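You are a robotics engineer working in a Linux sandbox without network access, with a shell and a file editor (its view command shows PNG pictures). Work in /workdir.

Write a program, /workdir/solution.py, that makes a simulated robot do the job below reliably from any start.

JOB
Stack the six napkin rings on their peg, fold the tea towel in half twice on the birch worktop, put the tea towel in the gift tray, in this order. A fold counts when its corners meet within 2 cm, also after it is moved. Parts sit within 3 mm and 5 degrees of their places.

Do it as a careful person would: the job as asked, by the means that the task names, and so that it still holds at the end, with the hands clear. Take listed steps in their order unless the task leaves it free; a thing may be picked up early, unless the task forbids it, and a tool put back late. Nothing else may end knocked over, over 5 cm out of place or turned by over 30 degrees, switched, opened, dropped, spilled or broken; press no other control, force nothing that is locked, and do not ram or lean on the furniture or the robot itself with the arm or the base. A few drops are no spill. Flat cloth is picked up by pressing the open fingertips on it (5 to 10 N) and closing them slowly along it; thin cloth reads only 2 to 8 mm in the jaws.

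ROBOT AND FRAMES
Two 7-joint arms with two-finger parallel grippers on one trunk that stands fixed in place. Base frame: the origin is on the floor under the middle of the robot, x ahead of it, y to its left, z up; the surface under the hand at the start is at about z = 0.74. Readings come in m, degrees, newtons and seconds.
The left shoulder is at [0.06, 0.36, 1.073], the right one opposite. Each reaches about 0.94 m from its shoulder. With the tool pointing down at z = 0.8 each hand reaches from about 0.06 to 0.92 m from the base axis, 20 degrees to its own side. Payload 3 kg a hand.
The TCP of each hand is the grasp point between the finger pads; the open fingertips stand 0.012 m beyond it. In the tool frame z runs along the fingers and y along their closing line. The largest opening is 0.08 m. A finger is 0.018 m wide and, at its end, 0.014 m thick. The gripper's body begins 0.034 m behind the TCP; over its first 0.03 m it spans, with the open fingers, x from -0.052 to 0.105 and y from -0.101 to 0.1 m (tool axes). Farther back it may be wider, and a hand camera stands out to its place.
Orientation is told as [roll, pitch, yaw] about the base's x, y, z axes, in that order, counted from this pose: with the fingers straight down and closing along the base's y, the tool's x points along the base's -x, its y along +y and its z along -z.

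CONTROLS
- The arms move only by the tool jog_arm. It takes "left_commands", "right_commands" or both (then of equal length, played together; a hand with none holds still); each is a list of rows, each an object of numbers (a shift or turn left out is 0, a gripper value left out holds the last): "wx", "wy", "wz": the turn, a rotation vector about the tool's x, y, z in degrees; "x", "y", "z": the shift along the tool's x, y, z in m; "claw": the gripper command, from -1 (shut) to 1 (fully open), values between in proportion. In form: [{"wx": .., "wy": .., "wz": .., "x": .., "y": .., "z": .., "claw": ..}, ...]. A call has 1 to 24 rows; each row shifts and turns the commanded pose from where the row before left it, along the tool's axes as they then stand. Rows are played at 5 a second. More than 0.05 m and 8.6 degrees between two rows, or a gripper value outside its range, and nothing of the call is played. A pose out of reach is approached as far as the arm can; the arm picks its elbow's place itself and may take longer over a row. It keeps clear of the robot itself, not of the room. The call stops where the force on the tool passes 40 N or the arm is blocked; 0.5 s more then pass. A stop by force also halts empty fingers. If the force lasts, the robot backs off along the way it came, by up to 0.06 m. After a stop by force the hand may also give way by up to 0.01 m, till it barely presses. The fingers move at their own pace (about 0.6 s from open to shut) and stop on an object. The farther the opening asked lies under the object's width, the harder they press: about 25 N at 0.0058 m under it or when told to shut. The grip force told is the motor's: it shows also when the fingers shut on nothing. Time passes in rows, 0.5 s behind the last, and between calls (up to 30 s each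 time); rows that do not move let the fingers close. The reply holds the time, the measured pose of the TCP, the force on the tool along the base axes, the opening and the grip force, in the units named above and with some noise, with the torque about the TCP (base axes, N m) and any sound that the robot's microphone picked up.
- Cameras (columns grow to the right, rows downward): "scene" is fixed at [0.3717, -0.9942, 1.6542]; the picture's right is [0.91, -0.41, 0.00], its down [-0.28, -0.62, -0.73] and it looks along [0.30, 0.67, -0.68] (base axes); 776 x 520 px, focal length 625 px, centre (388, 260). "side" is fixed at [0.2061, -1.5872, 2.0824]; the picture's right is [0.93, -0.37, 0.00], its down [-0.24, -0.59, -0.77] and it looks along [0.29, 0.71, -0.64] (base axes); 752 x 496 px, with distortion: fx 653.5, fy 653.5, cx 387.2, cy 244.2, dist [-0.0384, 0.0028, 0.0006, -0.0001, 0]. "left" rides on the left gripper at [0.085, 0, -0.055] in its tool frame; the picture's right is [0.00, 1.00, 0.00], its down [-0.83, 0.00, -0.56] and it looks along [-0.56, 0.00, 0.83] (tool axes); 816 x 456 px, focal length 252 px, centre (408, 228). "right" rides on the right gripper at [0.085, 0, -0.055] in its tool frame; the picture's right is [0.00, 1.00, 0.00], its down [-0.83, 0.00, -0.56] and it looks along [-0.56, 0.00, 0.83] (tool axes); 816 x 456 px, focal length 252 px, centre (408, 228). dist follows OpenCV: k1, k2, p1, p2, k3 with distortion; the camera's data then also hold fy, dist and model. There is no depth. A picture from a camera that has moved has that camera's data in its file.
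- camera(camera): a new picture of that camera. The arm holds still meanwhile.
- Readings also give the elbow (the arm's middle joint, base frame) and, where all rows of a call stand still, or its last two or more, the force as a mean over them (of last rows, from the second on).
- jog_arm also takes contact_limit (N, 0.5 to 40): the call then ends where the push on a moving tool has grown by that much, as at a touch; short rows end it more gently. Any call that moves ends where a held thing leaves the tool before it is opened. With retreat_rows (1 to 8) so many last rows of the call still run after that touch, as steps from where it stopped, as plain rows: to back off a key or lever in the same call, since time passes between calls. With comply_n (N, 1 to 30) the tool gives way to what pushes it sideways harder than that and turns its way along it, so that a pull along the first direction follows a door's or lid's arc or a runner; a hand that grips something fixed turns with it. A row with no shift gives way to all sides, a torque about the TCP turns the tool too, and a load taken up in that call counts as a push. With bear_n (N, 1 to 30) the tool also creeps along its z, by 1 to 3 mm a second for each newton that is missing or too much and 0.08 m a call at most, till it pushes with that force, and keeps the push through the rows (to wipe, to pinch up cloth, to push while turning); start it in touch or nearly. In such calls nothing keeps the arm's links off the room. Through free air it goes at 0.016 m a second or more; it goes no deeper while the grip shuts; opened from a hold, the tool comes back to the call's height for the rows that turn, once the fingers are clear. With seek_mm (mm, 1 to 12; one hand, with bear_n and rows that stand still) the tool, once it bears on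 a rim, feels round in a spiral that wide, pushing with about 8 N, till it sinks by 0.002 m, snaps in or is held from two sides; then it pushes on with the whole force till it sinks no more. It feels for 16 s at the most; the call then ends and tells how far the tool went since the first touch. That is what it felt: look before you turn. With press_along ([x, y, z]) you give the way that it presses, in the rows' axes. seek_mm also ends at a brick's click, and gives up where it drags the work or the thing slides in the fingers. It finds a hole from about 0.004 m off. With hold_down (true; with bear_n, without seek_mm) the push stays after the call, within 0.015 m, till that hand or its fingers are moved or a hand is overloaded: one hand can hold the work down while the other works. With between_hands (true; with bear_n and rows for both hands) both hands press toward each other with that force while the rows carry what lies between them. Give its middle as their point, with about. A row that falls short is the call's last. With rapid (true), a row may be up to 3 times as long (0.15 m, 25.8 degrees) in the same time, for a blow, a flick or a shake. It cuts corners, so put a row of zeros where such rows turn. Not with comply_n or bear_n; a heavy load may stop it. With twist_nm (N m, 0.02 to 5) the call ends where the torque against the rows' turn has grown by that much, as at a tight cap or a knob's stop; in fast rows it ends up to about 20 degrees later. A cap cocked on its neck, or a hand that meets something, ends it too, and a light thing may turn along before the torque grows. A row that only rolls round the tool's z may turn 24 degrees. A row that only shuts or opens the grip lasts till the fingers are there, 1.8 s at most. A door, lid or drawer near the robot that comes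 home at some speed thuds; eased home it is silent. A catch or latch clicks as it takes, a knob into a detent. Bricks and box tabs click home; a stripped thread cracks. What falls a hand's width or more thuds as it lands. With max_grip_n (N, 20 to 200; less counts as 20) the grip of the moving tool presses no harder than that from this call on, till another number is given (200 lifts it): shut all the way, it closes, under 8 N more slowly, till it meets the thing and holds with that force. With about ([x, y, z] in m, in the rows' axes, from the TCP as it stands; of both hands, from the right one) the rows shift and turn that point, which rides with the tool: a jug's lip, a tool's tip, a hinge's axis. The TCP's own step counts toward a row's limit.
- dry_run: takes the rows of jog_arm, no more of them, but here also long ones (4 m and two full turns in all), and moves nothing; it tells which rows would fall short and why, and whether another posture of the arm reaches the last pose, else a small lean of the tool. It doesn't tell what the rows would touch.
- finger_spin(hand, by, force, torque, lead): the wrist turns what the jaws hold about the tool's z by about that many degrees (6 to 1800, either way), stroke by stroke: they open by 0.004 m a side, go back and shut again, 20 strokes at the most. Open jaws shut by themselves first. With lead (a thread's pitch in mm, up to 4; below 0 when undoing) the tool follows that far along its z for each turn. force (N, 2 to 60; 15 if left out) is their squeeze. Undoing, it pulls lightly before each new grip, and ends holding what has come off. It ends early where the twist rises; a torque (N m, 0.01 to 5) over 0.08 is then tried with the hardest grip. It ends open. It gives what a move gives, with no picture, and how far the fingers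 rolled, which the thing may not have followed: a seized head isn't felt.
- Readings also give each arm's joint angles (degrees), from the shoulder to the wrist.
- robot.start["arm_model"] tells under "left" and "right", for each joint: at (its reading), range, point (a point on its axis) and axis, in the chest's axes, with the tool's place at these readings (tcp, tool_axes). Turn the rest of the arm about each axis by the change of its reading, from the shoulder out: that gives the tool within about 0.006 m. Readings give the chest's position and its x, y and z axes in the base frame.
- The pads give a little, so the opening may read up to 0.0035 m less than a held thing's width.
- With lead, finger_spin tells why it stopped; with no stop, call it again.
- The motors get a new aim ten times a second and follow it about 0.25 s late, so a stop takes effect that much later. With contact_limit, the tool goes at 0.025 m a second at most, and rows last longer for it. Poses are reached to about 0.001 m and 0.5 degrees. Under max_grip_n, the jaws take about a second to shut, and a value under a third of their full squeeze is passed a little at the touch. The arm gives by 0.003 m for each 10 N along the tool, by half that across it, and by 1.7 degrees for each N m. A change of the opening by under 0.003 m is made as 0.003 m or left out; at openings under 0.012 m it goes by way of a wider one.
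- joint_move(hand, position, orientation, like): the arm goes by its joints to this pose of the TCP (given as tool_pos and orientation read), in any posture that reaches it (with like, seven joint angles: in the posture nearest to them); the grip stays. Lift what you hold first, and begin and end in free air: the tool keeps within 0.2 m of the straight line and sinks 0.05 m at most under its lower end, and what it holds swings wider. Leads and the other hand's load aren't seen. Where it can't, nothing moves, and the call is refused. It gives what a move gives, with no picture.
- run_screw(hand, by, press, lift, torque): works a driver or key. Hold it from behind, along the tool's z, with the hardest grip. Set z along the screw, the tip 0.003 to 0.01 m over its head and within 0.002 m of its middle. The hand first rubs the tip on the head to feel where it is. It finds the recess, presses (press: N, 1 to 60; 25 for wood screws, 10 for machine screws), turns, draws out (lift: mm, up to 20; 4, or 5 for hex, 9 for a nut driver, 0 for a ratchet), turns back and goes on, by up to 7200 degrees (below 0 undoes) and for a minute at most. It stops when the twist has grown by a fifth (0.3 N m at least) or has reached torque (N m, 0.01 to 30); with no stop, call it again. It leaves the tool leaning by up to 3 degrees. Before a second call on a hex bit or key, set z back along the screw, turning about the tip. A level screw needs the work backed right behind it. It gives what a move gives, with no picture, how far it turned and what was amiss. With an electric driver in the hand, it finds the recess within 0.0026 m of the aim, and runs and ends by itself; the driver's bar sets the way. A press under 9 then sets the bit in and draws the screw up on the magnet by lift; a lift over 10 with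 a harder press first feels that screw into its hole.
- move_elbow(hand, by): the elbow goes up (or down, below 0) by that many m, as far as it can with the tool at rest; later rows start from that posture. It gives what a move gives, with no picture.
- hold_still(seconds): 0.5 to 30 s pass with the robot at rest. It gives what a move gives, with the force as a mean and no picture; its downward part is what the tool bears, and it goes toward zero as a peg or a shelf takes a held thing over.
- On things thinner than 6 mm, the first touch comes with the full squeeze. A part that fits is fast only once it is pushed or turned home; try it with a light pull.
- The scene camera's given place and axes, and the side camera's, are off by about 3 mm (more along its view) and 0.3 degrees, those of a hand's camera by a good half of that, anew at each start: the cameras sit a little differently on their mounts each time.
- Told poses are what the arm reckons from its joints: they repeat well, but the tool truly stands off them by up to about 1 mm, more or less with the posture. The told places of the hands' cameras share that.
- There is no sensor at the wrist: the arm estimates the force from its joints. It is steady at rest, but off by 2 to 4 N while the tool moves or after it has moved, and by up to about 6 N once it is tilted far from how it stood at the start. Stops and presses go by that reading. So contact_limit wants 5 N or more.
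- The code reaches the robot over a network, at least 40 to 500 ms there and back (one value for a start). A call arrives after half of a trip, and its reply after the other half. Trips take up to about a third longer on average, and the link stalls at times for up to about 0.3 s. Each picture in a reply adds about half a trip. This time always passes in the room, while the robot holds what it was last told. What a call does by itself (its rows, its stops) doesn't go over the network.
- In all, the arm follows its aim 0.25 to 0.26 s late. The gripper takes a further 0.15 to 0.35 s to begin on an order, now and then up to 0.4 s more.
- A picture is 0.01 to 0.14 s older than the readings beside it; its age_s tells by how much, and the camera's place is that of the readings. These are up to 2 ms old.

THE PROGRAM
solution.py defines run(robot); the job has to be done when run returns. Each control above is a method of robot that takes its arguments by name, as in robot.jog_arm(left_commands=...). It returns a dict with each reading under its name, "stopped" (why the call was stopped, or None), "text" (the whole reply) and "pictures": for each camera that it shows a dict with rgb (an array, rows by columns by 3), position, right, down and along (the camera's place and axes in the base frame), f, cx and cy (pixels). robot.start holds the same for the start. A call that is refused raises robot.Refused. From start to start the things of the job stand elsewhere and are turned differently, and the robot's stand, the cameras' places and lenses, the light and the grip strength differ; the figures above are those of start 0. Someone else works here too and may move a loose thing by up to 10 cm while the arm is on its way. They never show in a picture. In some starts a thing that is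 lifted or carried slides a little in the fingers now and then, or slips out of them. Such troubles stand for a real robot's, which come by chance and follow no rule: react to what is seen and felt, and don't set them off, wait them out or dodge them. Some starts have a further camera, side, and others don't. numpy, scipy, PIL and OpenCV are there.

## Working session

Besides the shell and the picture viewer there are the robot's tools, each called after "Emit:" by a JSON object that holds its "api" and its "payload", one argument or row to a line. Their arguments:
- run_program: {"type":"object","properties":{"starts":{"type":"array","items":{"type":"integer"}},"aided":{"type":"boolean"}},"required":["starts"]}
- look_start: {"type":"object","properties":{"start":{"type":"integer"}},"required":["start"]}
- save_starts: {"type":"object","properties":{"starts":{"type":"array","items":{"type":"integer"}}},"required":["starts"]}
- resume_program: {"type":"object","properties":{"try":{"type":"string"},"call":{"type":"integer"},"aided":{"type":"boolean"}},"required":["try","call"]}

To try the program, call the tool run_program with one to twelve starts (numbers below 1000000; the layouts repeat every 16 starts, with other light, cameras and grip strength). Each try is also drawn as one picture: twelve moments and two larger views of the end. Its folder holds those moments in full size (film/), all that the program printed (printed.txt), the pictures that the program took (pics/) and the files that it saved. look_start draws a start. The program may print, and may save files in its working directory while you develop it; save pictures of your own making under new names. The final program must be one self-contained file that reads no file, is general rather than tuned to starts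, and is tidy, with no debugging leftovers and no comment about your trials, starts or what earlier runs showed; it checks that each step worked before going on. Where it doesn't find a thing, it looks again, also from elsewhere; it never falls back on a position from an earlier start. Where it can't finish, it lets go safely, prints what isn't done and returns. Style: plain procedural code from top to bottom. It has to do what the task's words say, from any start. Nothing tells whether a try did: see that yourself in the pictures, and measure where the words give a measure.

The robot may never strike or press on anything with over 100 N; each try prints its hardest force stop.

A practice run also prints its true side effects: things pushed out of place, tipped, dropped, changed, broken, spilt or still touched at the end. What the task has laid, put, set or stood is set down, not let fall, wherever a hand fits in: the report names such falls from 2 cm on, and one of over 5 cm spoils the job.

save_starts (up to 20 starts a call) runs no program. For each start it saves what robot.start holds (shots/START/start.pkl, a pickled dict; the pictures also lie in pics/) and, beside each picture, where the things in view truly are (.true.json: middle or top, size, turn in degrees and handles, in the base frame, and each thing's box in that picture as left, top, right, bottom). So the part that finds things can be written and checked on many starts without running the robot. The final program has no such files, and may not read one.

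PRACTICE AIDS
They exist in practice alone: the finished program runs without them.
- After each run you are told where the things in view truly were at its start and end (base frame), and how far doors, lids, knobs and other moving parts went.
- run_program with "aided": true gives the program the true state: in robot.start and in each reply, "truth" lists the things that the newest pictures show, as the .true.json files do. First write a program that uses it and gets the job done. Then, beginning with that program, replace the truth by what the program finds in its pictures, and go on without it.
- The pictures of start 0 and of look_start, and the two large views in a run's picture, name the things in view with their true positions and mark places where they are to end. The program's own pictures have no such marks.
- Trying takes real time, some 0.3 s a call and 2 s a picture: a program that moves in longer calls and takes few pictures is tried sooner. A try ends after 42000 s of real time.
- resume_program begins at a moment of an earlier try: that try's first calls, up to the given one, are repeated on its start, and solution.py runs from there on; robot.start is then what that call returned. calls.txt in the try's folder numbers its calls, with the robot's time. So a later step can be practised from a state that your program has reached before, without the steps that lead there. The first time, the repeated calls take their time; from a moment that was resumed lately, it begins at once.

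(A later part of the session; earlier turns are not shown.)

```bash
cd /workdir; for s in 490 494 510 522 538 542 558 570; do echo == $s; grep -A8 "REL free" runs/024_start$s/dbg.txt | grep -vE "see |bare|tray|packet" | sed -E 's/^\[[0-9]+ t=[0-9]+\] +//; s/,//g; s/ at \[[^]]*\]//' | cut -c1-100;  grep -E "REL" runs/024_start$s/dbg.txt | tail -1 | sed -E 's/^\[[0-9]+ t=[0-9]+\] +//; s/,//g; s/ at \[[^]]*\]//' | cut -c1-100; done 2>/dev/null | head -60; grep -h "def " exp/x7.py exp/x8.py exp/x9.py | head
```

```text
== 490
REL free long [-5 -2 3 5] side [-3 6 5 -8] max 16 top 25 w [34.7 34.7]
true [[553 122 741] [550 131 744] [545 130 743] [543 117 742]] top 0.765 d [10 13 11 5 11 16]
front 0.1204 back 0.1205 heading -91
REL slid long [-6 -2 3 5] side [-3 6 5 -8] max 15 top 26 w [79.7 50.3]
REL gripped long [-5 -1 3 4] side [-2 5 5 -8] max 15 top 35 w [79.7 9.9]
REL in long [33 -17 -41 25] side [22 -52 10 20] max 89 top 46 w [79.7 9.5]
REL end long [32 -16 -41 25] side [23 -49 6 19] max 88 top 46 w [79.7 79.9]
end real time 818.7104179859161
REL end long [32 -16 -41 25] side [23 -49 6 19] max 88 top 46 w [79.7 79.9]
== 494
REL free long [-5 -6 4 6] side [-2 11 1 -11] max 25 top 21 w [35.4 35.4]
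true [[552 128 741] [553 141 743] [543 131 743] [541 119 742]] top 0.761 d [13 12 14 14 10 25]
front 0.1209 back 0.1179 heading -92
REL slid long [-5 -5 5 6] side [-2 11 1 -11] max 25 top 21 w [79.9 59.8]
REL gripped long [-5 -5 4 5] side [1 9 1 -11] max 22 top 31 w [79.9 9.9]
REL in long [-6 -1 3 4] side [4 7 0 -11] max 18 top 39 w [79.9 8.5]
REL end long [-5 -1 2 3] side [3 7 1 -11] max 19 top 35 w [79.9 79.9]
end real time 976.4721901416779
REL end long [-5 -1 2 3] side [3 7 1 -11] max 19 top 35 w [79.9 79.9]
== 510
REL free long [-9 -1 7 3] side [9 -4 -8 3] max 24 top 30 w [34.7 35.2]
true [[559 143 741] [551 130 745] [543 126 744] [547 137 743]] top 0.77 d [16 12 14 9 24 8]
front 0.1148 back 0.1252 heading -88
REL slid long [-9 -1 7 3] side [9 -4 -8 3] max 24 top 31 w [79.6 50.0]
REL gripped long [-11 3 6 2] side [14 -16 -5 8] max 33 top 50 w [79.6 7.2]
REL in long [-47 38 37 -27] side [51 -52 -38 39] max 136 top 52 w [79.6 5.9]
REL end long [-46 36 35 -26] side [50 -49 -37 37] max 130 top 49 w [79.6 80.0]
end real time 1015.6491932868958
REL end long [-46 36 35 -26] side [50 -49 -37 37] max 130 top 49 w [79.6 80.0]
== 522
REL free long [-21 1 10 9] side [11 3 -7 -6] max 36 top 27 w [34.8 35.0]
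true [[559 139 741] [537 131 743] [528 121 743] [529 122 741]] top 0.767 d [23 2 34 13 36 12]
front 0.1093 back 0.1248 heading -91
REL slid long [-21 2 10 9] side [12 3 -7 -7] max 37 top 23 w [79.9 70.1]
REL gripped long [-21 2 10 9] side [13 0 -7 -6] max 37 top 46 w [79.9 7.2]
REL in long [-20 2 9 9] side [16 -3 -7 -5] max 37 top 49 w [79.9 7.0]
REL end long [-19 3 8 8] side [16 -3 -7 -5] max 36 top 41 w [79.9 79.4]
end real time 1026.3118016719818
REL end long [-19 3 8 8] side [16 -3 -7 -5] max 36 top 41 w [79.9 79.4]
== 538
REL free long [-17 5 14 -3] side [3 3 2 -7] max 31 top 22 w [35.0 35.0]
true [[558 130 741] [536 130 743] [527 129 741] [544 120 741]] top 0.762 d [22 19 17 9 31 13]
front 0.1188 back 0.1158 heading -87
REL slid long [-17 6 14 -2] side [2 3 3 -8] max 31 top 25 w [80.2 50.2]
REL gripped long [-17 6 14 -2] side [3 1 3 -7] max 31 top 32 w [80.2 7.6]
REL in long [-65 50 54 -39] side [43 -42 -34 32] max 143 top 47 w [80.2 3.4]
REL end long [-67 53 54 -41] side [41 -40 -32 31] max 145 top 38 w [80.2 80.2]
end real time 977.7405476570129
REL end long [-67 53 54 -41] side [41 -40 -32 31] max 145 top 38 w [80.2 80.2]
== 542
REL free long [-22 11 20 -10] side [12 -1 -11 1] max 49 top 27 w [35.0 35.0]
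true [[572 141 741] [538 128 742] [529 118 741] [559 130 743]] top 0.767 d [36 32 17 13 49 21]
front 0.1178 back 0.1298 heading -89
REL slid long [-23 12 21 -9] side [11 -1 -11 0] max 49 top 25 w [79.7 60.2]
REL gripped long [-23 10 22 -9] side [14 -7 -9 2] max 50 top 35 w [79.7 7.4]
REL in long [-23 11 22 -10] side [8 -4 -7 3] max 50 top 39 w [79.7 7.4]
REL end long [-21 10 21 -10] side [1 0 -3 1] max 43 top 34 w [79.7 79.7]
end real time 1023.8648054599762
REL end long [-21 10 21 -10] side [1 0 -3 1] max 43 top 34 w [79.7 79.7]
def exp(cell):
def fold1(cell, towel, off=-.001, w=.04, half=.138, lean=0):
def fold2(cell, towel, offl=0, offr=0, hr=.027, force=10, hl=.025, w=.08):
    def st(back, z): return (*(end - back * turn2(A)[:, 0]), z, A)
def anchored(cell, place, d, w, force, closing=True):
def transfer2(cell, packet, side, g, w, anchor, lift=.80):
def exp(cell):
def corners_txt(cell, tag, heading):
def one_fold(cell, middle, angle, end, A, length, w, force):
    def st(back, z): return pose((*(end - back * d), z), A + 90)
```

```bash
cd /workdir; ls; ls src exp tools; wc -l src/*; cat build.sh
```

```text
build.sh
exp
old
pics
runs
shots
solution.py
src
start0
tools
view
exp:
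a0.py
base.py
c0.py
e1.py
e10.py
e11.py
e12.py
e13.py
e2.py
e3.py
e4.py
e5.py
e6.py
e7.py
e8.py
e9.py
h.py
k.py
k2.py
m0.py
r0.py
x1.py
x2.py
x3.py
x4.py
x5.py
x6.py
x7.py
x8.py
x9.py
y0.py

src:
a_head.py
b_vision.py
c_flat.py
d_motion.py
dbg.py
e_rings.py
f_cloth.py
g_towel.py
z_run.py

tools:
armsim.py
chk.py
col.py
data.py
elb.py
ik.py
lay.py
layouts.pkl
mont.py
p5.py
post.py
show.sh
strip.py
summ.py
t2.py
t3.py
t4.py
t5.py
t6.py
t7.py
t8.py
t_flat.py
t_flat2.py
t_ring.py
t_towel.py
top.py
tv.py
v.py
   99 src/a_head.py
  251 src/b_vision.py
  166 src/c_flat.py
  154 src/d_motion.py
  116 src/dbg.py
  240 src/e_rings.py
  143 src/f_cloth.py
  212 src/g_towel.py
   36 src/z_run.py
 1417 total
#!/bin/sh
cd /workdir
cat src/[a-z]_*.py > solution.py
if [ "$1" != final ]; then cat src/dbg.py >> solution.py; fi
if [ -n "$2" ]; then cat $2 >> solution.py; fi
python3 -c "import ast;ast.parse(open('solution.py').read())"; wc -l solution.py
```

```bash
cd /workdir; cat src/a_head.py src/d_motion.py
```

```text
"""Stack six napkin rings on their peg, fold the tea towel in half twice, lay it in the gift tray.

Lengths are in metres, angles in degrees, places in the robot's base frame.
"""
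import itertools

import cv2
import numpy as np
from scipy import ndimage
from scipy.spatial.transform import Rotation

# ---------------------------------------------------------------- the things and the robot

TOP = 0.74                      # height of the worktop
BOARD_TOP = TOP + 0.009
RING_COUNT = 6
RING_RADIUS, RING_HEIGHT = 0.023, 0.018
PEG_HEIGHT, FOOT_RADIUS, FOOT_HEIGHT, SHAFT_RADIUS = 0.139, 0.038, 0.016, 0.0167
TOWEL_SIZE = np.array([0.336, 0.46])
BOARD_SIZE = np.array([0.32, 0.16])
TRAY_SIZE = np.array([0.30, 0.25])
TRAY_HEIGHT = 0.025

# Turned bodies as circles: radius, height, and +1 on the outside or -1 in the bore.
RING = np.array([[0.0225, -0.009, 1], [0.0228, 0.0, 1], [0.0225, 0.009, 1],
                 [0.0182, -0.009, -1], [0.0182, 0.009, -1]])
PEG = np.array([[FOOT_RADIUS, 0.0, 1], [FOOT_RADIUS, FOOT_HEIGHT - 0.002, 1]]
               + [[SHAFT_RADIUS, h, 1] for h in np.linspace(0.024, 0.120, 17)]
               + [[0.0160, 0.126, 1], [0.0140, 0.132, 1], [0.0110, 0.136, 1], [0.0060, 0.1385, 1]])

UP = np.array([0.0, 0.0, 1.0])
FINGERS_DOWN = np.diag([-1.0, 1.0, -1.0])
TIP, PALM = 0.012, 0.034        # fingertips beyond the TCP, gripper body behind it
PALM_ROW = 425                  # below this row a hand camera sees its own palm
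PAD_SEEN = np.array([0.04355, 0.0369, 0.0915])      # middle of an open pad in its camera's axes

# The hand as boxes in its own axes (low corner, high corner): body, camera.
HAND_BOXES = np.array([[[-0.052, -0.101, -0.3], [0.036, 0.101, -PALM]],
                       [[0.0, -0.032, -0.3], [0.105, 0.032, -PALM]]])


class GiveUp(Exception):
    """The job cannot be finished."""


# ---------------------------------------------------------------- geometry

def unit(vector):
    return vector / np.linalg.norm(vector, axis=-1, keepdims=True)


def turn2(angle):
    c, s = np.cos(np.radians(angle)), np.sin(np.radians(angle))
    return np.array([[c, -s], [s, c]])


def swing(source, target):
    """The shortest turn that takes one direction into another."""
    normal = np.cross(source, target)
    angle = np.arctan2(np.linalg.norm(normal), source @ target)
    return Rotation.from_rotvec(normal / max(np.linalg.norm(normal), 1e-12) * angle).as_matrix()


def angle_between(a, b):
    return np.degrees(np.arccos(np.clip(a @ b, -1.0, 1.0)))


def with_height(points, z):
    points = np.asarray(points, float)[..., :2]
    return np.concatenate([points, np.full(points.shape[:-1] + (1,), z)], axis=-1)


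def pose(place, yaw=0.0, lean=(0.0, 0.0)):
    """A hand's pose as six numbers: the TCP, the yaw, and how far its top leans toward x and y."""
    return np.array([*place, yaw, *lean], float)


def axes_of(hand_pose):
    yaw, lean_x, lean_y = hand_pose[3:]
    turn = Rotation.from_rotvec([-lean_y, lean_x, 0], degrees=True) * Rotation.from_euler('z', yaw, degrees=True)
    return turn.as_matrix() @ FINGERS_DOWN


def pose_of(place, axes):
    lean = swing(UP, -axes[:, 2])
    upright = lean.T @ axes @ FINGERS_DOWN
    about = Rotation.from_matrix(lean).as_rotvec(degrees=True)
    return pose(place, np.degrees(np.arctan2(upright[1, 0], upright[0, 0])), (about[1], -about[0]))


def backed_off(hand_pose, distance):
    """The pose drawn back along the fingers."""
    return np.concatenate([hand_pose[:3] - distance * axes_of(hand_pose)[:, 2], hand_pose[3:]])


def at_height(hand_pose, z):
    return np.concatenate([hand_pose[:2], [z], hand_pose[3:]])


# ---------------------------------------------------------------- moving and looking

HANDS = ('left', 'right')
UPRIGHT_PLACE = [0.6, 0.3, 1.0]
UPRIGHT_JOINTS = [3.0, 3.0, 3.0, 124.0, 0.0, 53.0, 6.0]     # the left arm at that place, with its elbow up
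ELBOW_RADIUS = 0.112


def hand_pose(cell, hand):
    now = cell['now']
    turn = Rotation.from_euler('xyz', now[hand + '_orientation'], degrees=True)
    return pose_of(now[hand + '_tool_pos'], turn.as_matrix() @ FINGERS_DOWN)


def opening(cell, hand):
    return cell['now'][hand + '_width']


def claw_for(width):
    return float(np.clip(width / 0.04 - 1, -1, 1))


def left_arm(start, joints):
    """The left arm at some joint angles: its joints as points and axes, and its tool's place and axes."""
    model = start['arm_model']['left']
    turn, shift, points, axes = np.eye(3), np.array(start['chest position']), [], []
    for change, point, axis in zip(np.radians(joints - model['at']), np.array(model['point']), np.array(model['axis'])):
        points.append(turn @ point + shift)
        axes.append(turn @ axis)
        own = cv2.Rodrigues(change * axis)[0]
        turn, shift = turn @ own, shift + turn @ (point - own @ point)
    return np.array(points), np.array(axes), turn @ model['tcp'] + shift, turn @ np.transpose(model['tool_axes'])


def foresee(cell, path):
    """The least room that the left arm would have along a path: from the wall, and from its joints' ends in degrees.

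    Like the arm itself, this follows the path with the least motion of the joints.
    """
    start, joints = cell['robot'].start, np.array(cell['now']['left_joint angles'])
    low, high = np.transpose(start['arm_model']['left']['range'])
    way = [hand_pose(cell, 'left'), *path]
    wall_room = joint_room = np.inf
    for begin, end in zip(way[:-1], way[1:]):
        change = np.linalg.norm((end - begin).reshape(2, 3), axis=1) / [0.012, 3.0]
        for goal in [*np.linspace(begin, end, int(change.max()) + 2)[1:], end]:
            points, axes, place, tool = left_arm(start, joints)
            error = [*(goal[:3] - place), *cv2.Rodrigues(axes_of(goal) @ tool.T)[0].ravel()]
            effects = np.hstack([np.cross(axes, place - points), axes])
            joints = joints + np.degrees(effects @ np.linalg.solve(effects.T @ effects + 1e-5 * np.eye(6), error))
            wall_room = min(wall_room, cell['wall'] - max(points[3, 1] + ELBOW_RADIUS, points[4, 1] + 0.085))
            joint_room = min(joint_room, *(joints - low), *(high - joints))
    return wall_room, joint_room


def row_between(a, b):
    """The row that takes a hand from one pose to the next."""
    axes = axes_of(a)
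    shift = (b[:3] - a[:3]) @ axes
    turn = Rotation.from_matrix(axes.T @ axes_of(b)).as_rotvec(degrees=True)
    return dict(zip(('x', 'y', 'z', 'wx', 'wy', 'wz'), map(float, [*shift, *turn])))


def play(cell, rows, **limits):
    """Play rows for one hand or both; returns why they were stopped, or None."""
    for first in range(0, len(next(iter(rows.values()))), 24):
        part = {hand + '_commands': own[first:first + 24] for hand, own in rows.items()}
        cell['now'] = cell['robot'].jog_arm(**part, **limits)
        if cell['now']['stopped']:
            return cell['now']['stopped']
    return None


def nears_wall(cell, path, room):
    """Whether a path would bring the left arm closer to the wall than that, and closer than it is."""
    return foresee(cell, path)[0] < min(foresee(cell, [hand_pose(cell, 'left')])[0] - 0.001, room)


def play_by_wall(cell, rows, left_poses, **limits):
    """Play rows one at a time, raising the left elbow again whenever it has swung toward the wall."""
    for index, goal in enumerate(left_poses):
        if nears_wall(cell, [goal], 0.03):
            cell['now'] = cell['robot'].move_elbow(hand='left', by=0.05)
        if nears_wall(cell, [goal], 0.0):
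            return 'the wall is in the way'
        stopped = play(cell, {hand: own[index:index + 1] for hand, own in rows.items()}, **limits)
        if stopped:
            return stopped
    return None


def move(cell, paths, step=0.04, width=None, **limits):
    """Move one hand or both through lists of poses of equal length; returns whether they arrived."""
    ways = np.array([[hand_pose(cell, hand), *path] for hand, path in paths.items()]).swapaxes(0, 1)
    stations = [ways[0]]
    for begin, end in zip(ways[:-1], ways[1:]):
        change = np.linalg.norm((end - begin).reshape(-1, 2, 3), axis=2) / [step, 8.0]
        stations += list(np.linspace(begin, end, int(change.max()) + 2)[1:])
    poses = dict(zip(paths, np.swapaxes(stations, 0, 1)))
    rows = {hand: [row_between(a, b) for a, b in zip(own[:-1], own[1:])] for hand, own in poses.items()}
    if width is not None:
        for own in rows.values():
            own[0]['claw'] = claw_for(width)
    if 'left' in paths and nears_wall(cell, paths['left'], 0.015):
        stopped = play_by_wall(cell, rows, poses['left'][1:], **limits)
    else:
        stopped = play(cell, rows, **limits)
    return not stopped and all(np.linalg.norm(hand_pose(cell, hand)[:3] - path[-1][:3]) < 0.008
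                               for hand, path in paths.items())


def travel(cell, paths, **options):
    """A move through free air that has to arrive."""
    if not move(cell, paths, **options):
        if not move(cell, {hand: path[-1:] for hand, path in paths.items()}, **options):
            raise GiveUp('a hand cannot get to its place (%s)' % cell['now']['stopped'])


def set_opening(cell, hands, width):
    return play(cell, {hand: [{'claw': claw_for(width)}] for hand in hands})


def look(cell, hand):
    """A new view from a hand's camera, whose place is corrected by where it sees its own open fingers."""
    picture = cell['robot'].camera(camera=hand)['pictures'][hand]
    errors = cell['mount'][hand]
    if opening(cell, hand) > 0.0795:
        error = mount_error(picture)
        errors += [] if error is None else [error]
    view = make_view(picture)
    view['opening'] = opening(cell, hand)
    if errors:
        view['position'] = view['position'] + np.median(errors, axis=0) @ [view['right'], view['down'], view['along']]
    return view


def rise(cell, hands, height):
    """Draw hands back along their fingers until they are at least that high."""
    poses = {hand: hand_pose(cell, hand) for hand in hands}
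    paths = {hand: [backed_off(now, (height - now[2]) / -axes_of(now)[2, 2])]
             for hand, now in poses.items() if now[2] < height - 0.005}
    if paths:
        travel(cell, paths)


def straighten(cell):
    """Bring the left elbow upright again if it has wandered aside, from where it would swing toward the wall."""
    joints = cell['now']['left_joint angles']
    if abs(joints[0] - joints[2]) > 25:
        rise(cell, ['left'], UPRIGHT_PLACE[2])
        cell['now'] = cell['robot'].joint_move(hand='left', position=UPRIGHT_PLACE, orientation=[0.0, 0.0, 0.0],
                                               like=UPRIGHT_JOINTS)
```

```bash
cd /workdir; cat src/f_cloth.py src/g_towel.py src/z_run.py src/dbg.py
```

```text
# ---------------------------------------------------------------- seeing and handling cloth

LOOK_HEIGHT, HOVER_HEIGHT, CLEAR_HEIGHT, TOUCH_HEIGHT = 1.08, TOP + 0.12, TOP + 0.05, TOP + 0.018
HALF_SIZE, PACKET_SIZE = TOWEL_SIZE * [1, 0.5], TOWEL_SIZE * 0.5


def abreast(middle, half_gap, angle, yaws, lean=0.0):
    """Poses of both hands either side of a point; at angle zero the left hand is on the left."""
    aside, ahead = with_height(turn2(angle) @ [0, half_gap], 0.0), turn2(angle) @ [lean, 0]
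    return {'left': pose(middle + aside, angle + yaws[0], ahead), 'right': pose(middle - aside, angle + yaws[1], ahead)}


def look_down(cell, centre):
    """Views from both hands, side by side over a place."""
    rise(cell, HANDS, TRAVEL_HEIGHT)
    straighten(cell)
    middle = with_height(np.clip(centre - [0.085, 0], [0.42, -0.12], [0.66, 0.14]), LOOK_HEIGHT)
    goal = abreast(middle, 0.15, 0.0, (0.0, 0.0))
    parted = {hand: at_height(hand_pose(cell, hand), LOOK_HEIGHT) for hand in HANDS}
    gap = max(0.3 - (parted['left'][1] - parted['right'][1]), 0.0)
    parted['left'][1] += gap / 2
    parted['right'][1] -= gap / 2
    travel(cell, {hand: [parted[hand], goal[hand]] for hand in HANDS}, width=0.08)
    return [look(cell, hand) for hand in HANDS]


def see_cloth(cell, near, size, tolerance, heading=0.0):
    """The towel, expected at that size near a place; looks from elsewhere if its corners do not fit the size."""
    found = []
    for shift in ((0.0, 0.0), (0.0, 0.03), (-0.04, -0.04), (0.04, 0.0)):
        cloth = find_cloth(look_down(cell, near + shift), cell['board'], size, heading)
        if cloth is None:
            continue
        if cloth['miss'] < tolerance and np.linalg.norm(cloth['centre'] - near) < 0.08:
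            return cloth
        found.append(cloth)
        near = cloth['centre']
    if not found:
        raise GiveUp('the towel was not found lying flat at %d x %d cm' % tuple(100 * size))
    return min(found, key=lambda cloth: cloth['miss'])


def see_tray(cell):
    rise(cell, ['right'], TRAVEL_HEIGHT)
    views = []
    for place in ((0.45, -0.38), (0.55, -0.45), (0.42, -0.25)):
        travel(cell, {'right': [pose((*place, LOOK_HEIGHT))]}, width=0.08)
        views.append(look(cell, 'right'))
        cell['tray'] = find_tray(views)
        if cell['tray']:
            return
    raise GiveUp('the gift tray was not found')


def free_stretch(cell):
    """The y of the tray's left edge and of the board's right edge, between which the worktop is free."""
    return rectangle_corners(*cell['tray'], TRAY_SIZE)[:, 1].max(), cell['board'][:, 1].min()


def hover(cell, places, width, cloth):
    """Bring hands from high up to just above their places; returns whether the cloth still lies as it was seen."""
    paths = {}
    for hand, place in places.items():
        now = hand_pose(cell, hand)
        paths[hand] = [np.array([place[0], now[1], now[2] - 0.04, *place[3:]]), at_height(place, HOVER_HEIGHT)]
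    travel(cell, paths, width=width)
    return bare_share([look(cell, hand) for hand in places], cloth['corners']) < 0.04


def press(cell, places, force):
    """Set the fingertips on the cloth and bear on it; returns whether they got down to it."""
    travel(cell, {hand: [at_height(place, CLEAR_HEIGHT)] for hand, place in places.items()}, step=0.03)
    move(cell, {hand: [at_height(place, TOUCH_HEIGHT)] for hand, place in places.items()}, step=0.01, contact_limit=12)
    play(cell, {hand: [{}] * 6 for hand in places}, bear_n=force)
    return all(hand_pose(cell, hand)[2] < TOP + 0.026 for hand in places)


def slide(cell, cloth, starts, ends):
    """Draw the cloth along the worktop under open fingertips; returns whether it was there to be drawn."""
    there = hover(cell, starts, 0.08, cloth) and press(cell, starts, 5)
    if there:
        move(cell, {hand: [at_height(end, hand_pose(cell, hand)[2])] for hand, end in ends.items()}, step=0.01, bear_n=5)
    rise(cell, ends, HOVER_HEIGHT)
    return there


def holds_cloth(cell, hands):
    return all(0.001 < opening(cell, hand) < 0.014 for hand in hands)


def pinch(cell, hands, force, drift=0.0):
    """Close the fingers slowly along the cloth; a drift of 1 or -1 keeps one of them on its spot."""
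    for _ in range(4):
        rows = []
        for gap in np.arange(max(opening(cell, hand) for hand in hands) - 0.006, 0.011, -0.006):
            rows += [{'y': 0.003 * drift}] * abs(drift) + [{'claw': claw_for(gap)}]
        if not play(cell, {hand: rows + [{'claw': -1.0}, {}] for hand in hands}, bear_n=force):
            break
    return holds_cloth(cell, hands)


def take_pleat(cell, cloth, places, width, force):
    """Gather a pleat in both hands; if that fails, smooth it out again and return False."""
    if not (hover(cell, places, width, cloth) and press(cell, places, force)):
        return False
    if pinch(cell, HANDS, force, 0):
        return True
    rows = [{'claw': claw_for(gap)} for gap in np.arange(width, 0.012, -0.008)[::-1]]
    play(cell, {hand: rows for hand in HANDS}, bear_n=force)
    return False


def draw(cell, paths, step=0.04):
    """Move hands that hold the towel through their poses, going on after a stop as long as they hold it."""
    for _ in range(3):
        arrived = move(cell, paths, step=step)
        if not holds_cloth(cell, paths):
            raise GiveUp('the towel slipped out of the fingers')
        if arrived:
            return
        hand, path = next(iter(paths.items()))
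        reached = np.linalg.norm(np.array(path)[:, :3] - hand_pose(cell, hand)[:3], axis=1).argmin()
        paths = {hand: path[reached:] for hand, path in paths.items()}
    raise GiveUp('the towel cannot be carried to its place (%s)' % cell['now']['stopped'])


def carry(cell, stations, half_gap, yaws, step):
    """Move both hands as if joined by a bar, through stations (x, y, z, angle, lean)."""
    stations = np.array(stations, float)
    way = []
    for begin, end in zip(stations[:-1], stations[1:]):
        length = np.linalg.norm((end - begin) * [1, 1, 1, np.radians(1.5 * half_gap), 0.003])
        way += [abreast(one[:3], half_gap, one[3], yaws, one[4]) for one in np.linspace(begin, end, int(length / step) + 2)[1:]]
    draw(cell, {hand: [poses[hand] for poses in way] for hand in HANDS})


def release_crease(cell, width, onward):
    """Open the fingers and take them off the crease in the direction of laying."""
    set_opening(cell, HANDS, width)
    beyond = {hand: hand_pose(cell, hand) + pose(onward) for hand in HANDS}
    travel(cell, {hand: [place, at_height(place, TOP + 0.06)] for hand, place in beyond.items()}, step=0.012)


# ---------------------------------------------------------------- freeing the towel

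TUNE = dict(lean=60.0, off=-0.003, depth=0.156, back=0.0)


def survey_worktop(cell):
    """Find the wall, the peg, its board and the tray; returns the towel."""
    views = look_down(cell, np.array([0.5, 0.14]))
    for place in ((0.6, 0.14), (0.7, 0.14), (0.58, 0.02)):
        views += look_down(cell, np.array(place))
        wall = worktop_edge(views[::2], 1)
        cell['peg'] = find_peg(views[-4::2], *RING_AREA, cell['stacked']) or cell['peg']
        cell['board'] = cell['peg'] and find_board(views, cell['peg'][0])
        if wall and cell['board'] is not None:
            break
    else:
        raise GiveUp('the peg on its board by the wall was not found')
    cell['wall'] = wall
    towel = find_cloth(views, cell['board'], TOWEL_SIZE, 0.0)
    see_tray(cell)
    return see_cloth(cell, towel['centre'] if towel else np.array(place), TOWEL_SIZE, 0.025)


def lift_peg(cell):
    """Raise the empty peg a few millimetres; returns the pose at which it was gripped, or None."""
    for _ in range(3):
        travel(cell, {'left': [at_height(over_peg(cell), LOOK_HEIGHT), over_peg(cell)]}, width=0.08)
        if not check_peg(cell, look(cell, 'left')):
            continue
        foot, axis = cell['peg']
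        grasp = pose(foot + (PEG_HEIGHT - 0.024) * axis)
        travel(cell, {'left': [backed_off(grasp, 0.045)]}, width=0.06)
        if move(cell, {'left': [grasp]}, step=0.01, contact_limit=8):
            set_opening(cell, ['left'], 0.0)
            if abs(opening(cell, 'left') - 2 * SHAFT_RADIUS) < 0.005:
                move(cell, {'left': [backed_off(grasp, 0.005)]}, step=0.003)
                return grasp
        set_opening(cell, ['left'], 0.06)
        rise(cell, ['left'], TRAVEL_HEIGHT)
    raise GiveUp('the peg cannot be lifted off the towel')


def set_peg_down(cell, grasp):
    move(cell, {'left': [backed_off(grasp, -0.002)]}, step=0.002, contact_limit=6)
    set_opening(cell, ['left'], 0.06)
    rise(cell, ['left'], TRAVEL_HEIGHT)


def under_peg(cell, towel):
    return inside(cell['peg'][0], rectangle_corners(towel['centre'], towel['yaw'], TOWEL_SIZE), FOOT_RADIUS + 0.012)


def free_towel(cell, towel):
    """Draw the towel lengthwise off the board, lifting the peg meanwhile if it stands on the towel."""
    for _ in range(4):
        tray_edge, board_edge = free_stretch(cell)
        frame = turn2(towel['yaw'])
        right_edge = rectangle_corners(towel['centre'], towel['yaw'], TOWEL_SIZE)[:, 1].min()
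        distance = min(towel['centre'][1] - (tray_edge + board_edge) / 2, right_edge - tray_edge - 0.01) / frame[1, 1]
        if distance < 0.02:
            return towel
        grasp = lift_peg(cell) if under_peg(cell, towel) and not cell['stacked'] else None
        start, end = ({'right': pose(with_height(towel['centre'] + frame @ [0, -0.19 - more], TOP), towel['yaw'] + 90)}
                      for more in (0.0, distance))
        drawn = slide(cell, towel, start, end)
        if grasp is not None:
            set_peg_down(cell, grasp)
        towel = see_cloth(cell, towel['centre'] - drawn * distance * frame[:, 1], TOWEL_SIZE, 0.025)
    raise GiveUp('the towel cannot be drawn off the board')


# ---------------------------------------------------------------- folding the towel

def work_line(cell):
    """The x along which the towel is folded: as near as the worktop's edge allows, so that both hands reach it."""
    return max(cell['near edge'] + 0.188, 0.535)


def square_towel(cell, towel):
    """Draw the towel by its near edge to where both hands reach all of it, turning it square; returns it as seen there."""
    for _ in range(4):
        goal = np.array([work_line(cell), np.clip(np.mean(free_stretch(cell)), *(towel['centre'][1] + [-0.03, 0.03]))])
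        if np.abs(towel['centre'] - goal).max() < 0.025 and abs(towel['yaw']) < 5:
            return towel if towel['miss'] < 0.005 else see_cloth(cell, towel['centre'], TOWEL_SIZE, 0.005)
        left_now = (towel['centre'] + turn2(towel['yaw']) @ [-0.14, 0])[1]
        left = np.clip(cell['peg'][0][1] - 0.15 - max(left_now, goal[1]), 0.09, 0.16)
        starts, ends = (abreast(with_height(centre + turn2(yaw) @ [-0.14, (left - 0.16) / 2], TOP), (left + 0.16) / 2, yaw, (0.0, 0.0))
                        for centre, yaw in ((towel['centre'], towel['yaw']), (goal, 0.0)))
        towel = see_cloth(cell, goal if slide(cell, towel, starts, ends) else towel['centre'], TOWEL_SIZE, 0.01)
    raise GiveUp('the towel cannot be laid square for folding')


def first_fold(cell, near):
    """Lift the towel by its middle line, so that its halves hang together, and lay it down again toward the right.

    The hands lean as the hems land, which keeps the upper half from coming out longer. Returns where the towel lies.
    """
    half_gap, yaws = 0.138, (90.0, 90.0)
    for _ in range(3):
        towel = square_towel(cell, free_towel(cell, see_cloth(cell, near, TOWEL_SIZE, 0.025)))
        near, angle = towel['centre'] + turn2(towel['yaw']) @ [0, -0.001], towel['yaw'] - 90
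        if take_pleat(cell, towel, abreast(with_height(near, TOP), half_gap, angle, yaws), 0.04, 7):
            break
    else:
        raise GiveUp('the towel cannot be picked up for the first fold')
    x, y = work_line(cell), min(free_stretch(cell)[1], cell['peg'][0][1] - 0.09, 0.21)
    lean, high = TUNE['lean'], TOP + 0.255
    lay = [(x, y - onward, TOP + height, -90, leaning) for onward, height, leaning in
           ((0.0, 0.24, lean), (0.095, 0.205, lean), (0.205, 0.12, 20), (0.265, 0.05, 0), (0.28, 0.027, 0))]
    carry(cell, [(*near, TOP + 0.014, angle, 0), (*near, high, angle, 0)], half_gap, yaws, 0.018)
    carry(cell, [(*near, high, angle, 0), (x, y, high, -90, lean), lay[0]], half_gap, yaws, 0.012)
    cell['now'] = cell['robot'].hold_still(seconds=1.5)
    carry(cell, lay, half_gap, yaws, 0.018)
    release_crease(cell, 0.02, (0.0, -0.03, 0.0))
    return np.array([x, y - 0.185])


def second_fold(cell, near):
    """The same across the first fold, laid down away from the robot. Returns where the towel lies."""
    half_gap, yaws = 0.088, (-90.0, 90.0)
    for _ in range(3):
        towel = see_cloth(cell, near, HALF_SIZE, 0.012)
        if towel['miss'] > 0.03:
            raise GiveUp('the halves of the towel do not meet after the first fold')
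        far, close = towel['corners'][2:]
        angle = np.degrees(np.arctan2(*(far - close)[::-1]))
        near = (far + close) / 2 + turn2(angle) @ [TUNE['off'], -0.025 - half_gap]
        if take_pleat(cell, towel, abreast(with_height(near, TOP), half_gap, angle, yaws), 0.08, 10):
            break
    else:
        raise GiveUp('the towel cannot be picked up for the second fold')
    x, y, high = work_line(cell) - 0.125, near[1], TOP + 0.185
    lay = [(x + onward, y, TOP + height, 0, 0) for onward, height in ((0.0, 0.185), (0.12, 0.14), (0.23, 0.06), (0.27, 0.025))]
    carry(cell, [(*near, TOP + 0.014, angle, 0), (*near, high, angle, 0), lay[0]], half_gap, yaws, 0.014)
    cell['now'] = cell['robot'].hold_still(seconds=1.0)
    carry(cell, lay, half_gap, yaws, 0.016)
    release_crease(cell, 0.035, (0.035, 0.0, 0.005))
    return np.array([x + 0.2, y])


# ---------------------------------------------------------------- putting the towel in the tray

def see_packet(cell, near, heading):
    """The folded towel as the right hand sees it; its yaw points from its hems to its last crease."""
    rise(cell, ['right'], TRAVEL_HEIGHT)
    for shift in ((-0.09, 0.05), (-0.12, 0.0), (-0.05, -0.06)):
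        travel(cell, {'right': [pose((*(near + shift), LOOK_HEIGHT - 0.03))]}, width=0.08)
        views = [look(cell, 'right')]
        packet = find_cloth(views, cell['board'], PACKET_SIZE, heading)
        if packet and np.linalg.norm(packet['centre'] - near) < 0.08:
            return packet
        near = packet['centre'] if packet else near
    raise GiveUp('the folded towel was not found')


def lay_before_tray(cell, packet):
    """Slide the folded towel until its last crease faces the tray's long wall; returns it as seen there."""
    for _ in range(4):
        see_tray(cell)
        centre, heading = cell['tray'][0], cell['tray'][1] - 90
        goal = centre - 0.275 * turn2(heading)[:, 0]
        if np.linalg.norm(packet['centre'] - goal) < 0.018 and abs(packet['yaw'] - heading) < 7:
            return packet
        start, end = ({'right': pose(with_height(middle - 0.01 * turn2(yaw)[:, 0], TOP), yaw)}
                      for middle, yaw in ((packet['centre'], packet['yaw']), (goal, heading)))
        if slide(cell, packet, start, end):
            packet = see_packet(cell, goal, heading)
        else:
            packet = see_packet(cell, packet['centre'], packet['yaw'])
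    raise GiveUp('the folded towel cannot be slid to the tray')


def put_in_tray(cell, packet):
    """Take the folded towel by its last crease and draw it over the tray's wall and down into it."""
    travel(cell, {'left': [pose((0.55, 0.3, LOOK_HEIGHT))]})
    for depth in TUNE['depth'] - np.array([0.0, 0.006, 0.012, 0.018]):
        packet = lay_before_tray(cell, packet)
        offsets = (packet['outline'] - packet['centre']) @ turn2(packet['yaw'])
        hems = np.median(offsets[(np.abs(offsets[:, 1]) < 0.08) & (offsets[:, 0] < -0.04), 0])
        spot = packet['centre'] + turn2(packet['yaw']) @ [hems + depth + 0.0225, 0]
        place = {'right': pose(with_height(spot, TOP), packet['yaw'] + 90)}
        if hover(cell, place, 0.045, packet) and press(cell, place, 9) and pinch(cell, ['right'], 9, 1):
            break
        set_opening(cell, ['right'], 0.03)
        packet = see_packet(cell, packet['centre'], packet['yaw'])
    else:
        raise GiveUp('the folded towel cannot be picked up')
    centre, heading = cell['tray'][0], cell['tray'][1] - 90
    ahead, last = turn2(heading)[:, 0], depth - 0.078
    path = [pose(with_height(centre + onward * ahead, TOP + height), heading + 90, TUNE['back'] * share * ahead)
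            for onward, height, share in ((-0.09, 0.06, 1), (last - 0.05, 0.05, 1), (last, 0.028, 0))]
    draw(cell, {'right': [at_height(hand_pose(cell, 'right'), TOP + 0.06)] + path}, step=0.01)
    set_opening(cell, ['right'], 0.03)
    settle_in_tray(cell)


def settle_in_tray(cell):
    """Check that all of the towel lies inside the tray, and draw it to the middle if it does not."""
    for _ in range(3):
        see_tray(cell)
        centre, heading = cell['tray'][0], cell['tray'][1] - 90
        packet = see_packet(cell, centre, heading)
        if inside(packet['corners'], rectangle_corners(*cell['tray'], TRAY_SIZE), 0.0).all():
            return
        start, end = ({'right': pose(with_height(middle, TOP), yaw)}
                      for middle, yaw in ((packet['centre'], packet['yaw']), (centre, heading)))
        if not inside(packet['centre'], rectangle_corners(*cell['tray'], TRAY_SIZE), -0.06):
            break
        slide(cell, packet, start, end)
    raise GiveUp('the towel does not lie wholly inside the tray')


# ---------------------------------------------------------------- the job

def let_go(cell):
    """Set down whatever the hands hold, open them and draw them up."""
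    holding = [hand for hand in HANDS if 0.001 < opening(cell, hand) < 0.05 and cell['now'][hand + '_grip_force'] > 5]
    if holding:
        move(cell, {hand: [at_height(hand_pose(cell, hand), TOP + 0.022)] for hand in holding}, contact_limit=6)
        set_opening(cell, holding, 0.06)
    for hand in HANDS:
        now = hand_pose(cell, hand)
        move(cell, {hand: [at_height(now, max(now[2], TRAVEL_HEIGHT))]}, step=0.02)


def run(robot):
    cell = {'robot': robot, 'now': robot.start, 'mount': {'left': [], 'right': []},
            'wall': np.inf, 'near edge': None, 'board': None, 'tray': None, 'peg': None, 'stacked': 0, 'rings': []}
    to_do = ['stacking the rings', 'folding the towel', 'putting the towel in the tray']
    try:
        travel(cell, {'right': [pose((0.5, -0.2, LOOK_HEIGHT))]})
        free_towel(cell, survey_worktop(cell))

        travel(cell, {'right': [pose((0.48, -0.35, LOOK_HEIGHT))]})
        stack_rings(cell)
        to_do.pop(0)

        towel = survey_worktop(cell)
        packet = see_cloth(cell, second_fold(cell, first_fold(cell, towel['centre'])), PACKET_SIZE, 0.025)
        if packet['miss'] > 0.04:
            raise GiveUp('the corners of the towel do not meet after the second fold')
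        to_do.pop(0)

        put_in_tray(cell, packet)
        print('Done: the rings are on the peg and the folded towel lies in the tray.')
    except (GiveUp, robot.Refused) as trouble:
        let_go(cell)
        print('Not done: %s, because %s.' % (', '.join(to_do), trouble))


# ======== debug layer (development only)
import pickle, time, traceback
DBG = {'log': [], 'truth': None, 'n': 0}
np.set_printoptions(suppress=True, precision=4, linewidth=200)
ARM_MODEL = {'left': {'at': [3.51, -34.53, 2.92, 143.18, 1.75, 71.34, 5.39], 'range': [[-164.0, 164.0], [-99.0, 99.0], [-164.0, 164.0], [6.0, 174.0], [-164.0, 164.0], [-33.0, 179.0], [-209.0, 119.0]], 'point': [[0.06, 0.36, 0.0], [0.06, 0.36, 0.0], [-0.1188, 0.371, 0.2603], [-0.0513, 0.3626, 0.307], [0.3369, 0.3237, 0.2622], [0.3369, 0.3237, 0.2622], [0.4245, 0.3154, 0.1552]], 'axis': [[0.0, 0.0, -1.0], [0.0613, 0.9981, 0.0], [0.5658, -0.0347, -0.8238], [0.1031, 0.9943, 0.0289], [-0.9432, 0.0885, 0.3202], [0.0934, 0.9956, -0.0001], [0.0003, 0.0001, 1.0]], 'slides': [False, False, False, False, False, False, False], 'tcp': [0.4245, 0.3154, 0.0552], 'tool_axes': [[-1.0, -0.0005, 0.0003], [-0.0005, 1.0, -0.0001], [-0.0003, -0.0001, -1.0]]}}
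class Proxy:
    def __init__(self, robot):
        self.r = robot; self.start = dict(robot.start); self.Refused = robot.Refused
        if 'arm_model' not in self.start: self.start['arm_model'] = ARM_MODEL; self.start.setdefault('chest position', [0, 0, 1.073])
        DBG['truth'] = robot.start.get('truth'); DBG['last'] = robot.start
    def __getattr__(self, name):
        f = getattr(self.r, name)
        def g(**kw):
            r = f(**kw); DBG['n'] += 1
            if r.get('truth'): DBG['truth'] = r['truth']
            if 'left_tool_pos' in r: DBG['last'] = r
            DBG['log'].append((DBG['n'], name, {k: v for k, v in kw.items() if 'commands' not in k}, {k: v for k, v in r.items() if k not in ('pictures',)}))
            if r.get('stopped'): say('STOP', name, {k: v for k, v in kw.items() if 'commands' not in k}, r['stopped'], r.get('left_tool_pos'), r.get('left_force'), r.get('right_tool_pos'), r.get('right_force'))
            if name in ('joint_move', 'move_elbow'): say(name, r['left_joint angles'], r['left_elbow'])
            if 'leant' in r.get('text', ''): say('LEANT', [l for l in r['text'].splitlines() if 'leant' in l])
            if 'sound' in r.get('text', ''): say('SOUND', [l for l in r['text'].splitlines() if 'sound' in l])
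            return r
        return g
def say(*a):
    with open('dbg.txt', 'a') as f: print('[%d t=%.0f]' % (DBG['n'], DBG['last']['t']), *a, file=f)
def truth(name): return [t for t in (DBG['truth'] or []) if t['name'] == name]
def wrap(name, after=None, before=None):
    f = globals().get(name)
    if f is None: return
    def g(*a, **k):
        if before: before(*a, **k)
        r = f(*a, **k)
        if after: after(r, *a, **k)
        return r
    globals()[name] = g
def mm(v): return np.round(np.asarray(v) * 1000, 1).tolist()
def ring_txt(ring):
    T = truth('napkin ring'); s = '%s tilt %.0f q%.2f' % (np.round(ring[0], 3), angle_between(ring[1], UP), ring[2] if len(ring) > 2 else 0)
    if T:
        t = min(T, key=lambda t: np.linalg.norm(ring[0] - t['centre'])); s += ' err %s true tilt %s' % (mm(ring[0] - t['centre']), t['tilt'])
    return s
def peg_txt(peg):
    if peg is None: return 'None'
    T = truth('wooden peg'); s = '%s tilt %.1f' % (np.round(peg[0], 4), angle_between(peg[1], UP))
    if T: s += ' err %s true tilt %s' % (mm(peg[0] + peg[1] * .0695 - T[0]['centre']), T[0]['tilt'])
    return s
def _survey(r, cell):
    say('survey', len(cell['ring views']), 'views; edges', cell['near edge'], cell['wall'], 'stacked', cell['stacked'], 'peg', peg_txt(cell['peg']), 'mount', [mm(e) for e in cell['mount']['left'][-2:]])
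    for g in cell['rings']: say('    ', ring_txt(g))
wrap('survey_rings', _survey)
wrap('choose_grasp', lambda r, cell, ring, like=None: say('grasp', ring_txt(ring), '->', np.round(r, 3), np.round(foresee(cell, [entry_for(r), r]), 3)))
wrap('pick_ring', lambda r, cell, ring: say('picked', None if r is None else (mm(r[0]), np.round(r[1], 2)), 'w', opening(cell, 'left'), 'elbow', cell['now']['left_elbow']))
def _inhand(r, cell, held):
    now = hand_pose(cell, 'left'); A = axes_of(now)
    say('in hand', None if r[1] is None else (mm(r[1][0]), np.round(r[1][1], 2), ring_txt((now[:3] + A @ r[1][0], A @ r[1][1]))))
wrap('look_in_hand', _inhand)
wrap('fit_peg', lambda r, views, foot, axis, stacked, reach: DBG.__setitem__('pegq', r[2]) or (reach < .0025 and say('   low peg', peg_txt(r), 'q%.2f' % r[2])))
wrap('check_peg', lambda r, cell, view: say('peg', r, peg_txt(cell['peg']), 'q%.2f' % DBG['pegq']))
wrap('count_stacked', lambda r, view, peg: say('count', r))
def tw_txt():
    t = truth('tea towel')
    if not t: return 'no truth'
    t = t[0]; C = np.array(t['own_corners']); D = [round(1000*np.linalg.norm(C[i]-C[j])) for i, j in ((0,1),(2,3),(0,3),(1,2),(0,2),(1,3))]
    return '%s top %s d %s' % (np.round(C*1000).astype(int).tolist(), t['top_z'], D)
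import os
START = int(os.getcwd().split('start')[-1].split('_')[0]) if 'start' in os.getcwd() else 0
def aided(): return DBG['truth'] is not None
def snap(cell, cam='scene'): cell['robot'].camera(camera=cam)
def true_corners(cell, cam='scene'):
    if not aided(): return None
    if cam: snap(cell, cam)
    t = truth('tea towel')
    return np.array(t[0]['own_corners']) if t else None
def ints(v): return np.round(np.asarray(v) * 1000).astype(int).tolist()
def stage(cell, tag):
    C = true_corners(cell)
    if C is None: return say(tag, 'w', mm([opening(cell, h) for h in HANDS]))
    L, R = hand_pose(cell, 'left')[:3], hand_pose(cell, 'right')[:3]; u = unit((L - R)[:2]); v = np.array([u[1], -u[0]])
    say(tag, 'across', ints((C[:, :2] - L[:2]) @ v), 'along', ints((C[:, :2] - L[:2]) @ u), 'z', ints(C[:, 2] - .74), 'w', mm([opening(cell, h) for h in HANDS]))
def rel(cell, tag, heading, cam='scene'):
    C = true_corners(cell, cam)
    if C is None: return
    q = (C[:, :2] - C[:, :2].mean(0)) @ turn2(heading)
    say('REL', tag, 'long', ints(-q[:, 0]), 'side', ints(q[:, 1]), 'max', round(1000 * max(np.linalg.norm(a - b) for a in C for b in C)), 'top', round(truth('tea towel')[0]['top_z'] * 1000 - 740))
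def cloth_txt(r): return '%s yaw %.1f miss %.0f' % (ints(r['centre']), r['yaw'], 1000 * r['miss'])
wrap('see_cloth', lambda r, cell, near, size, *a: say('see', ints(size), cloth_txt(r), ints(r['corners']), 'true', tw_txt()))
wrap('see_packet', lambda r, cell, near, heading: say('packet', cloth_txt(r), 'near', ints(near), round(heading)))
wrap('see_tray', lambda r, cell: say('tray', ints(cell['tray'][0]), cell['tray'][1], [(t['top'], t['yaw']) for t in truth('gift tray') if 'top' in t]))
wrap('survey_worktop', lambda r, cell: say('worktop board', ints(cell['board'].mean(0)), 'peg', peg_txt(cell['peg'])))
wrap('bare_share', lambda r, views, corners: say('bare %.3f' % r))
wrap('lift_peg', lambda r, cell: say('peg lifted', opening(cell, 'left'), cell['now']['left_force']))
wrap('press', lambda r, cell, places, force: r or say('PRESS failed', [hand_pose(cell, h) for h in places]))
wrap('move', lambda r, cell, paths, **k: r or say('SHORT', {h: np.round(p[-1] - hand_pose(cell, h), 3).tolist() for h, p in paths.items()}, k, cell['now']['left_joint angles']))
def _pinch(r, cell, hands, force, drift):
    if len(hands) == 2:
        stage(cell, 'pinch%d' % (1 + (force > 8)))
        if force > 8 and aided(): snap(cell, 'left')
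    else: say('grip', r, mm(opening(cell, 'right')))
wrap('pinch', _pinch)
def _fold1(r, cell, near):
    C = true_corners(cell)
    if C is not None: say('PAIR c0-c3', ints(C[0, :2] - C[3, :2]), 'c1-c2', ints(C[1, :2] - C[2, :2]))
wrap('first_fold', _fold1)
wrap('second_fold', lambda r, cell, near: rel(cell, 'free', 0))
wrap('settle_in_tray', lambda r, cell: rel(cell, 'end', cell['tray'][1] - 90, None))

_run = run
def run(robot):
    t0 = time.time(); say('CFG', TUNE) if not DBG.__setitem__('last', robot.start) else 0
    try: _run(Proxy(robot))
    except Exception:
        say(traceback.format_exc()); print("crashed")
    finally:
        say('end, real time', time.time() - t0); pickle.dump(DBG['log'], open('log.pkl', 'wb'))
```

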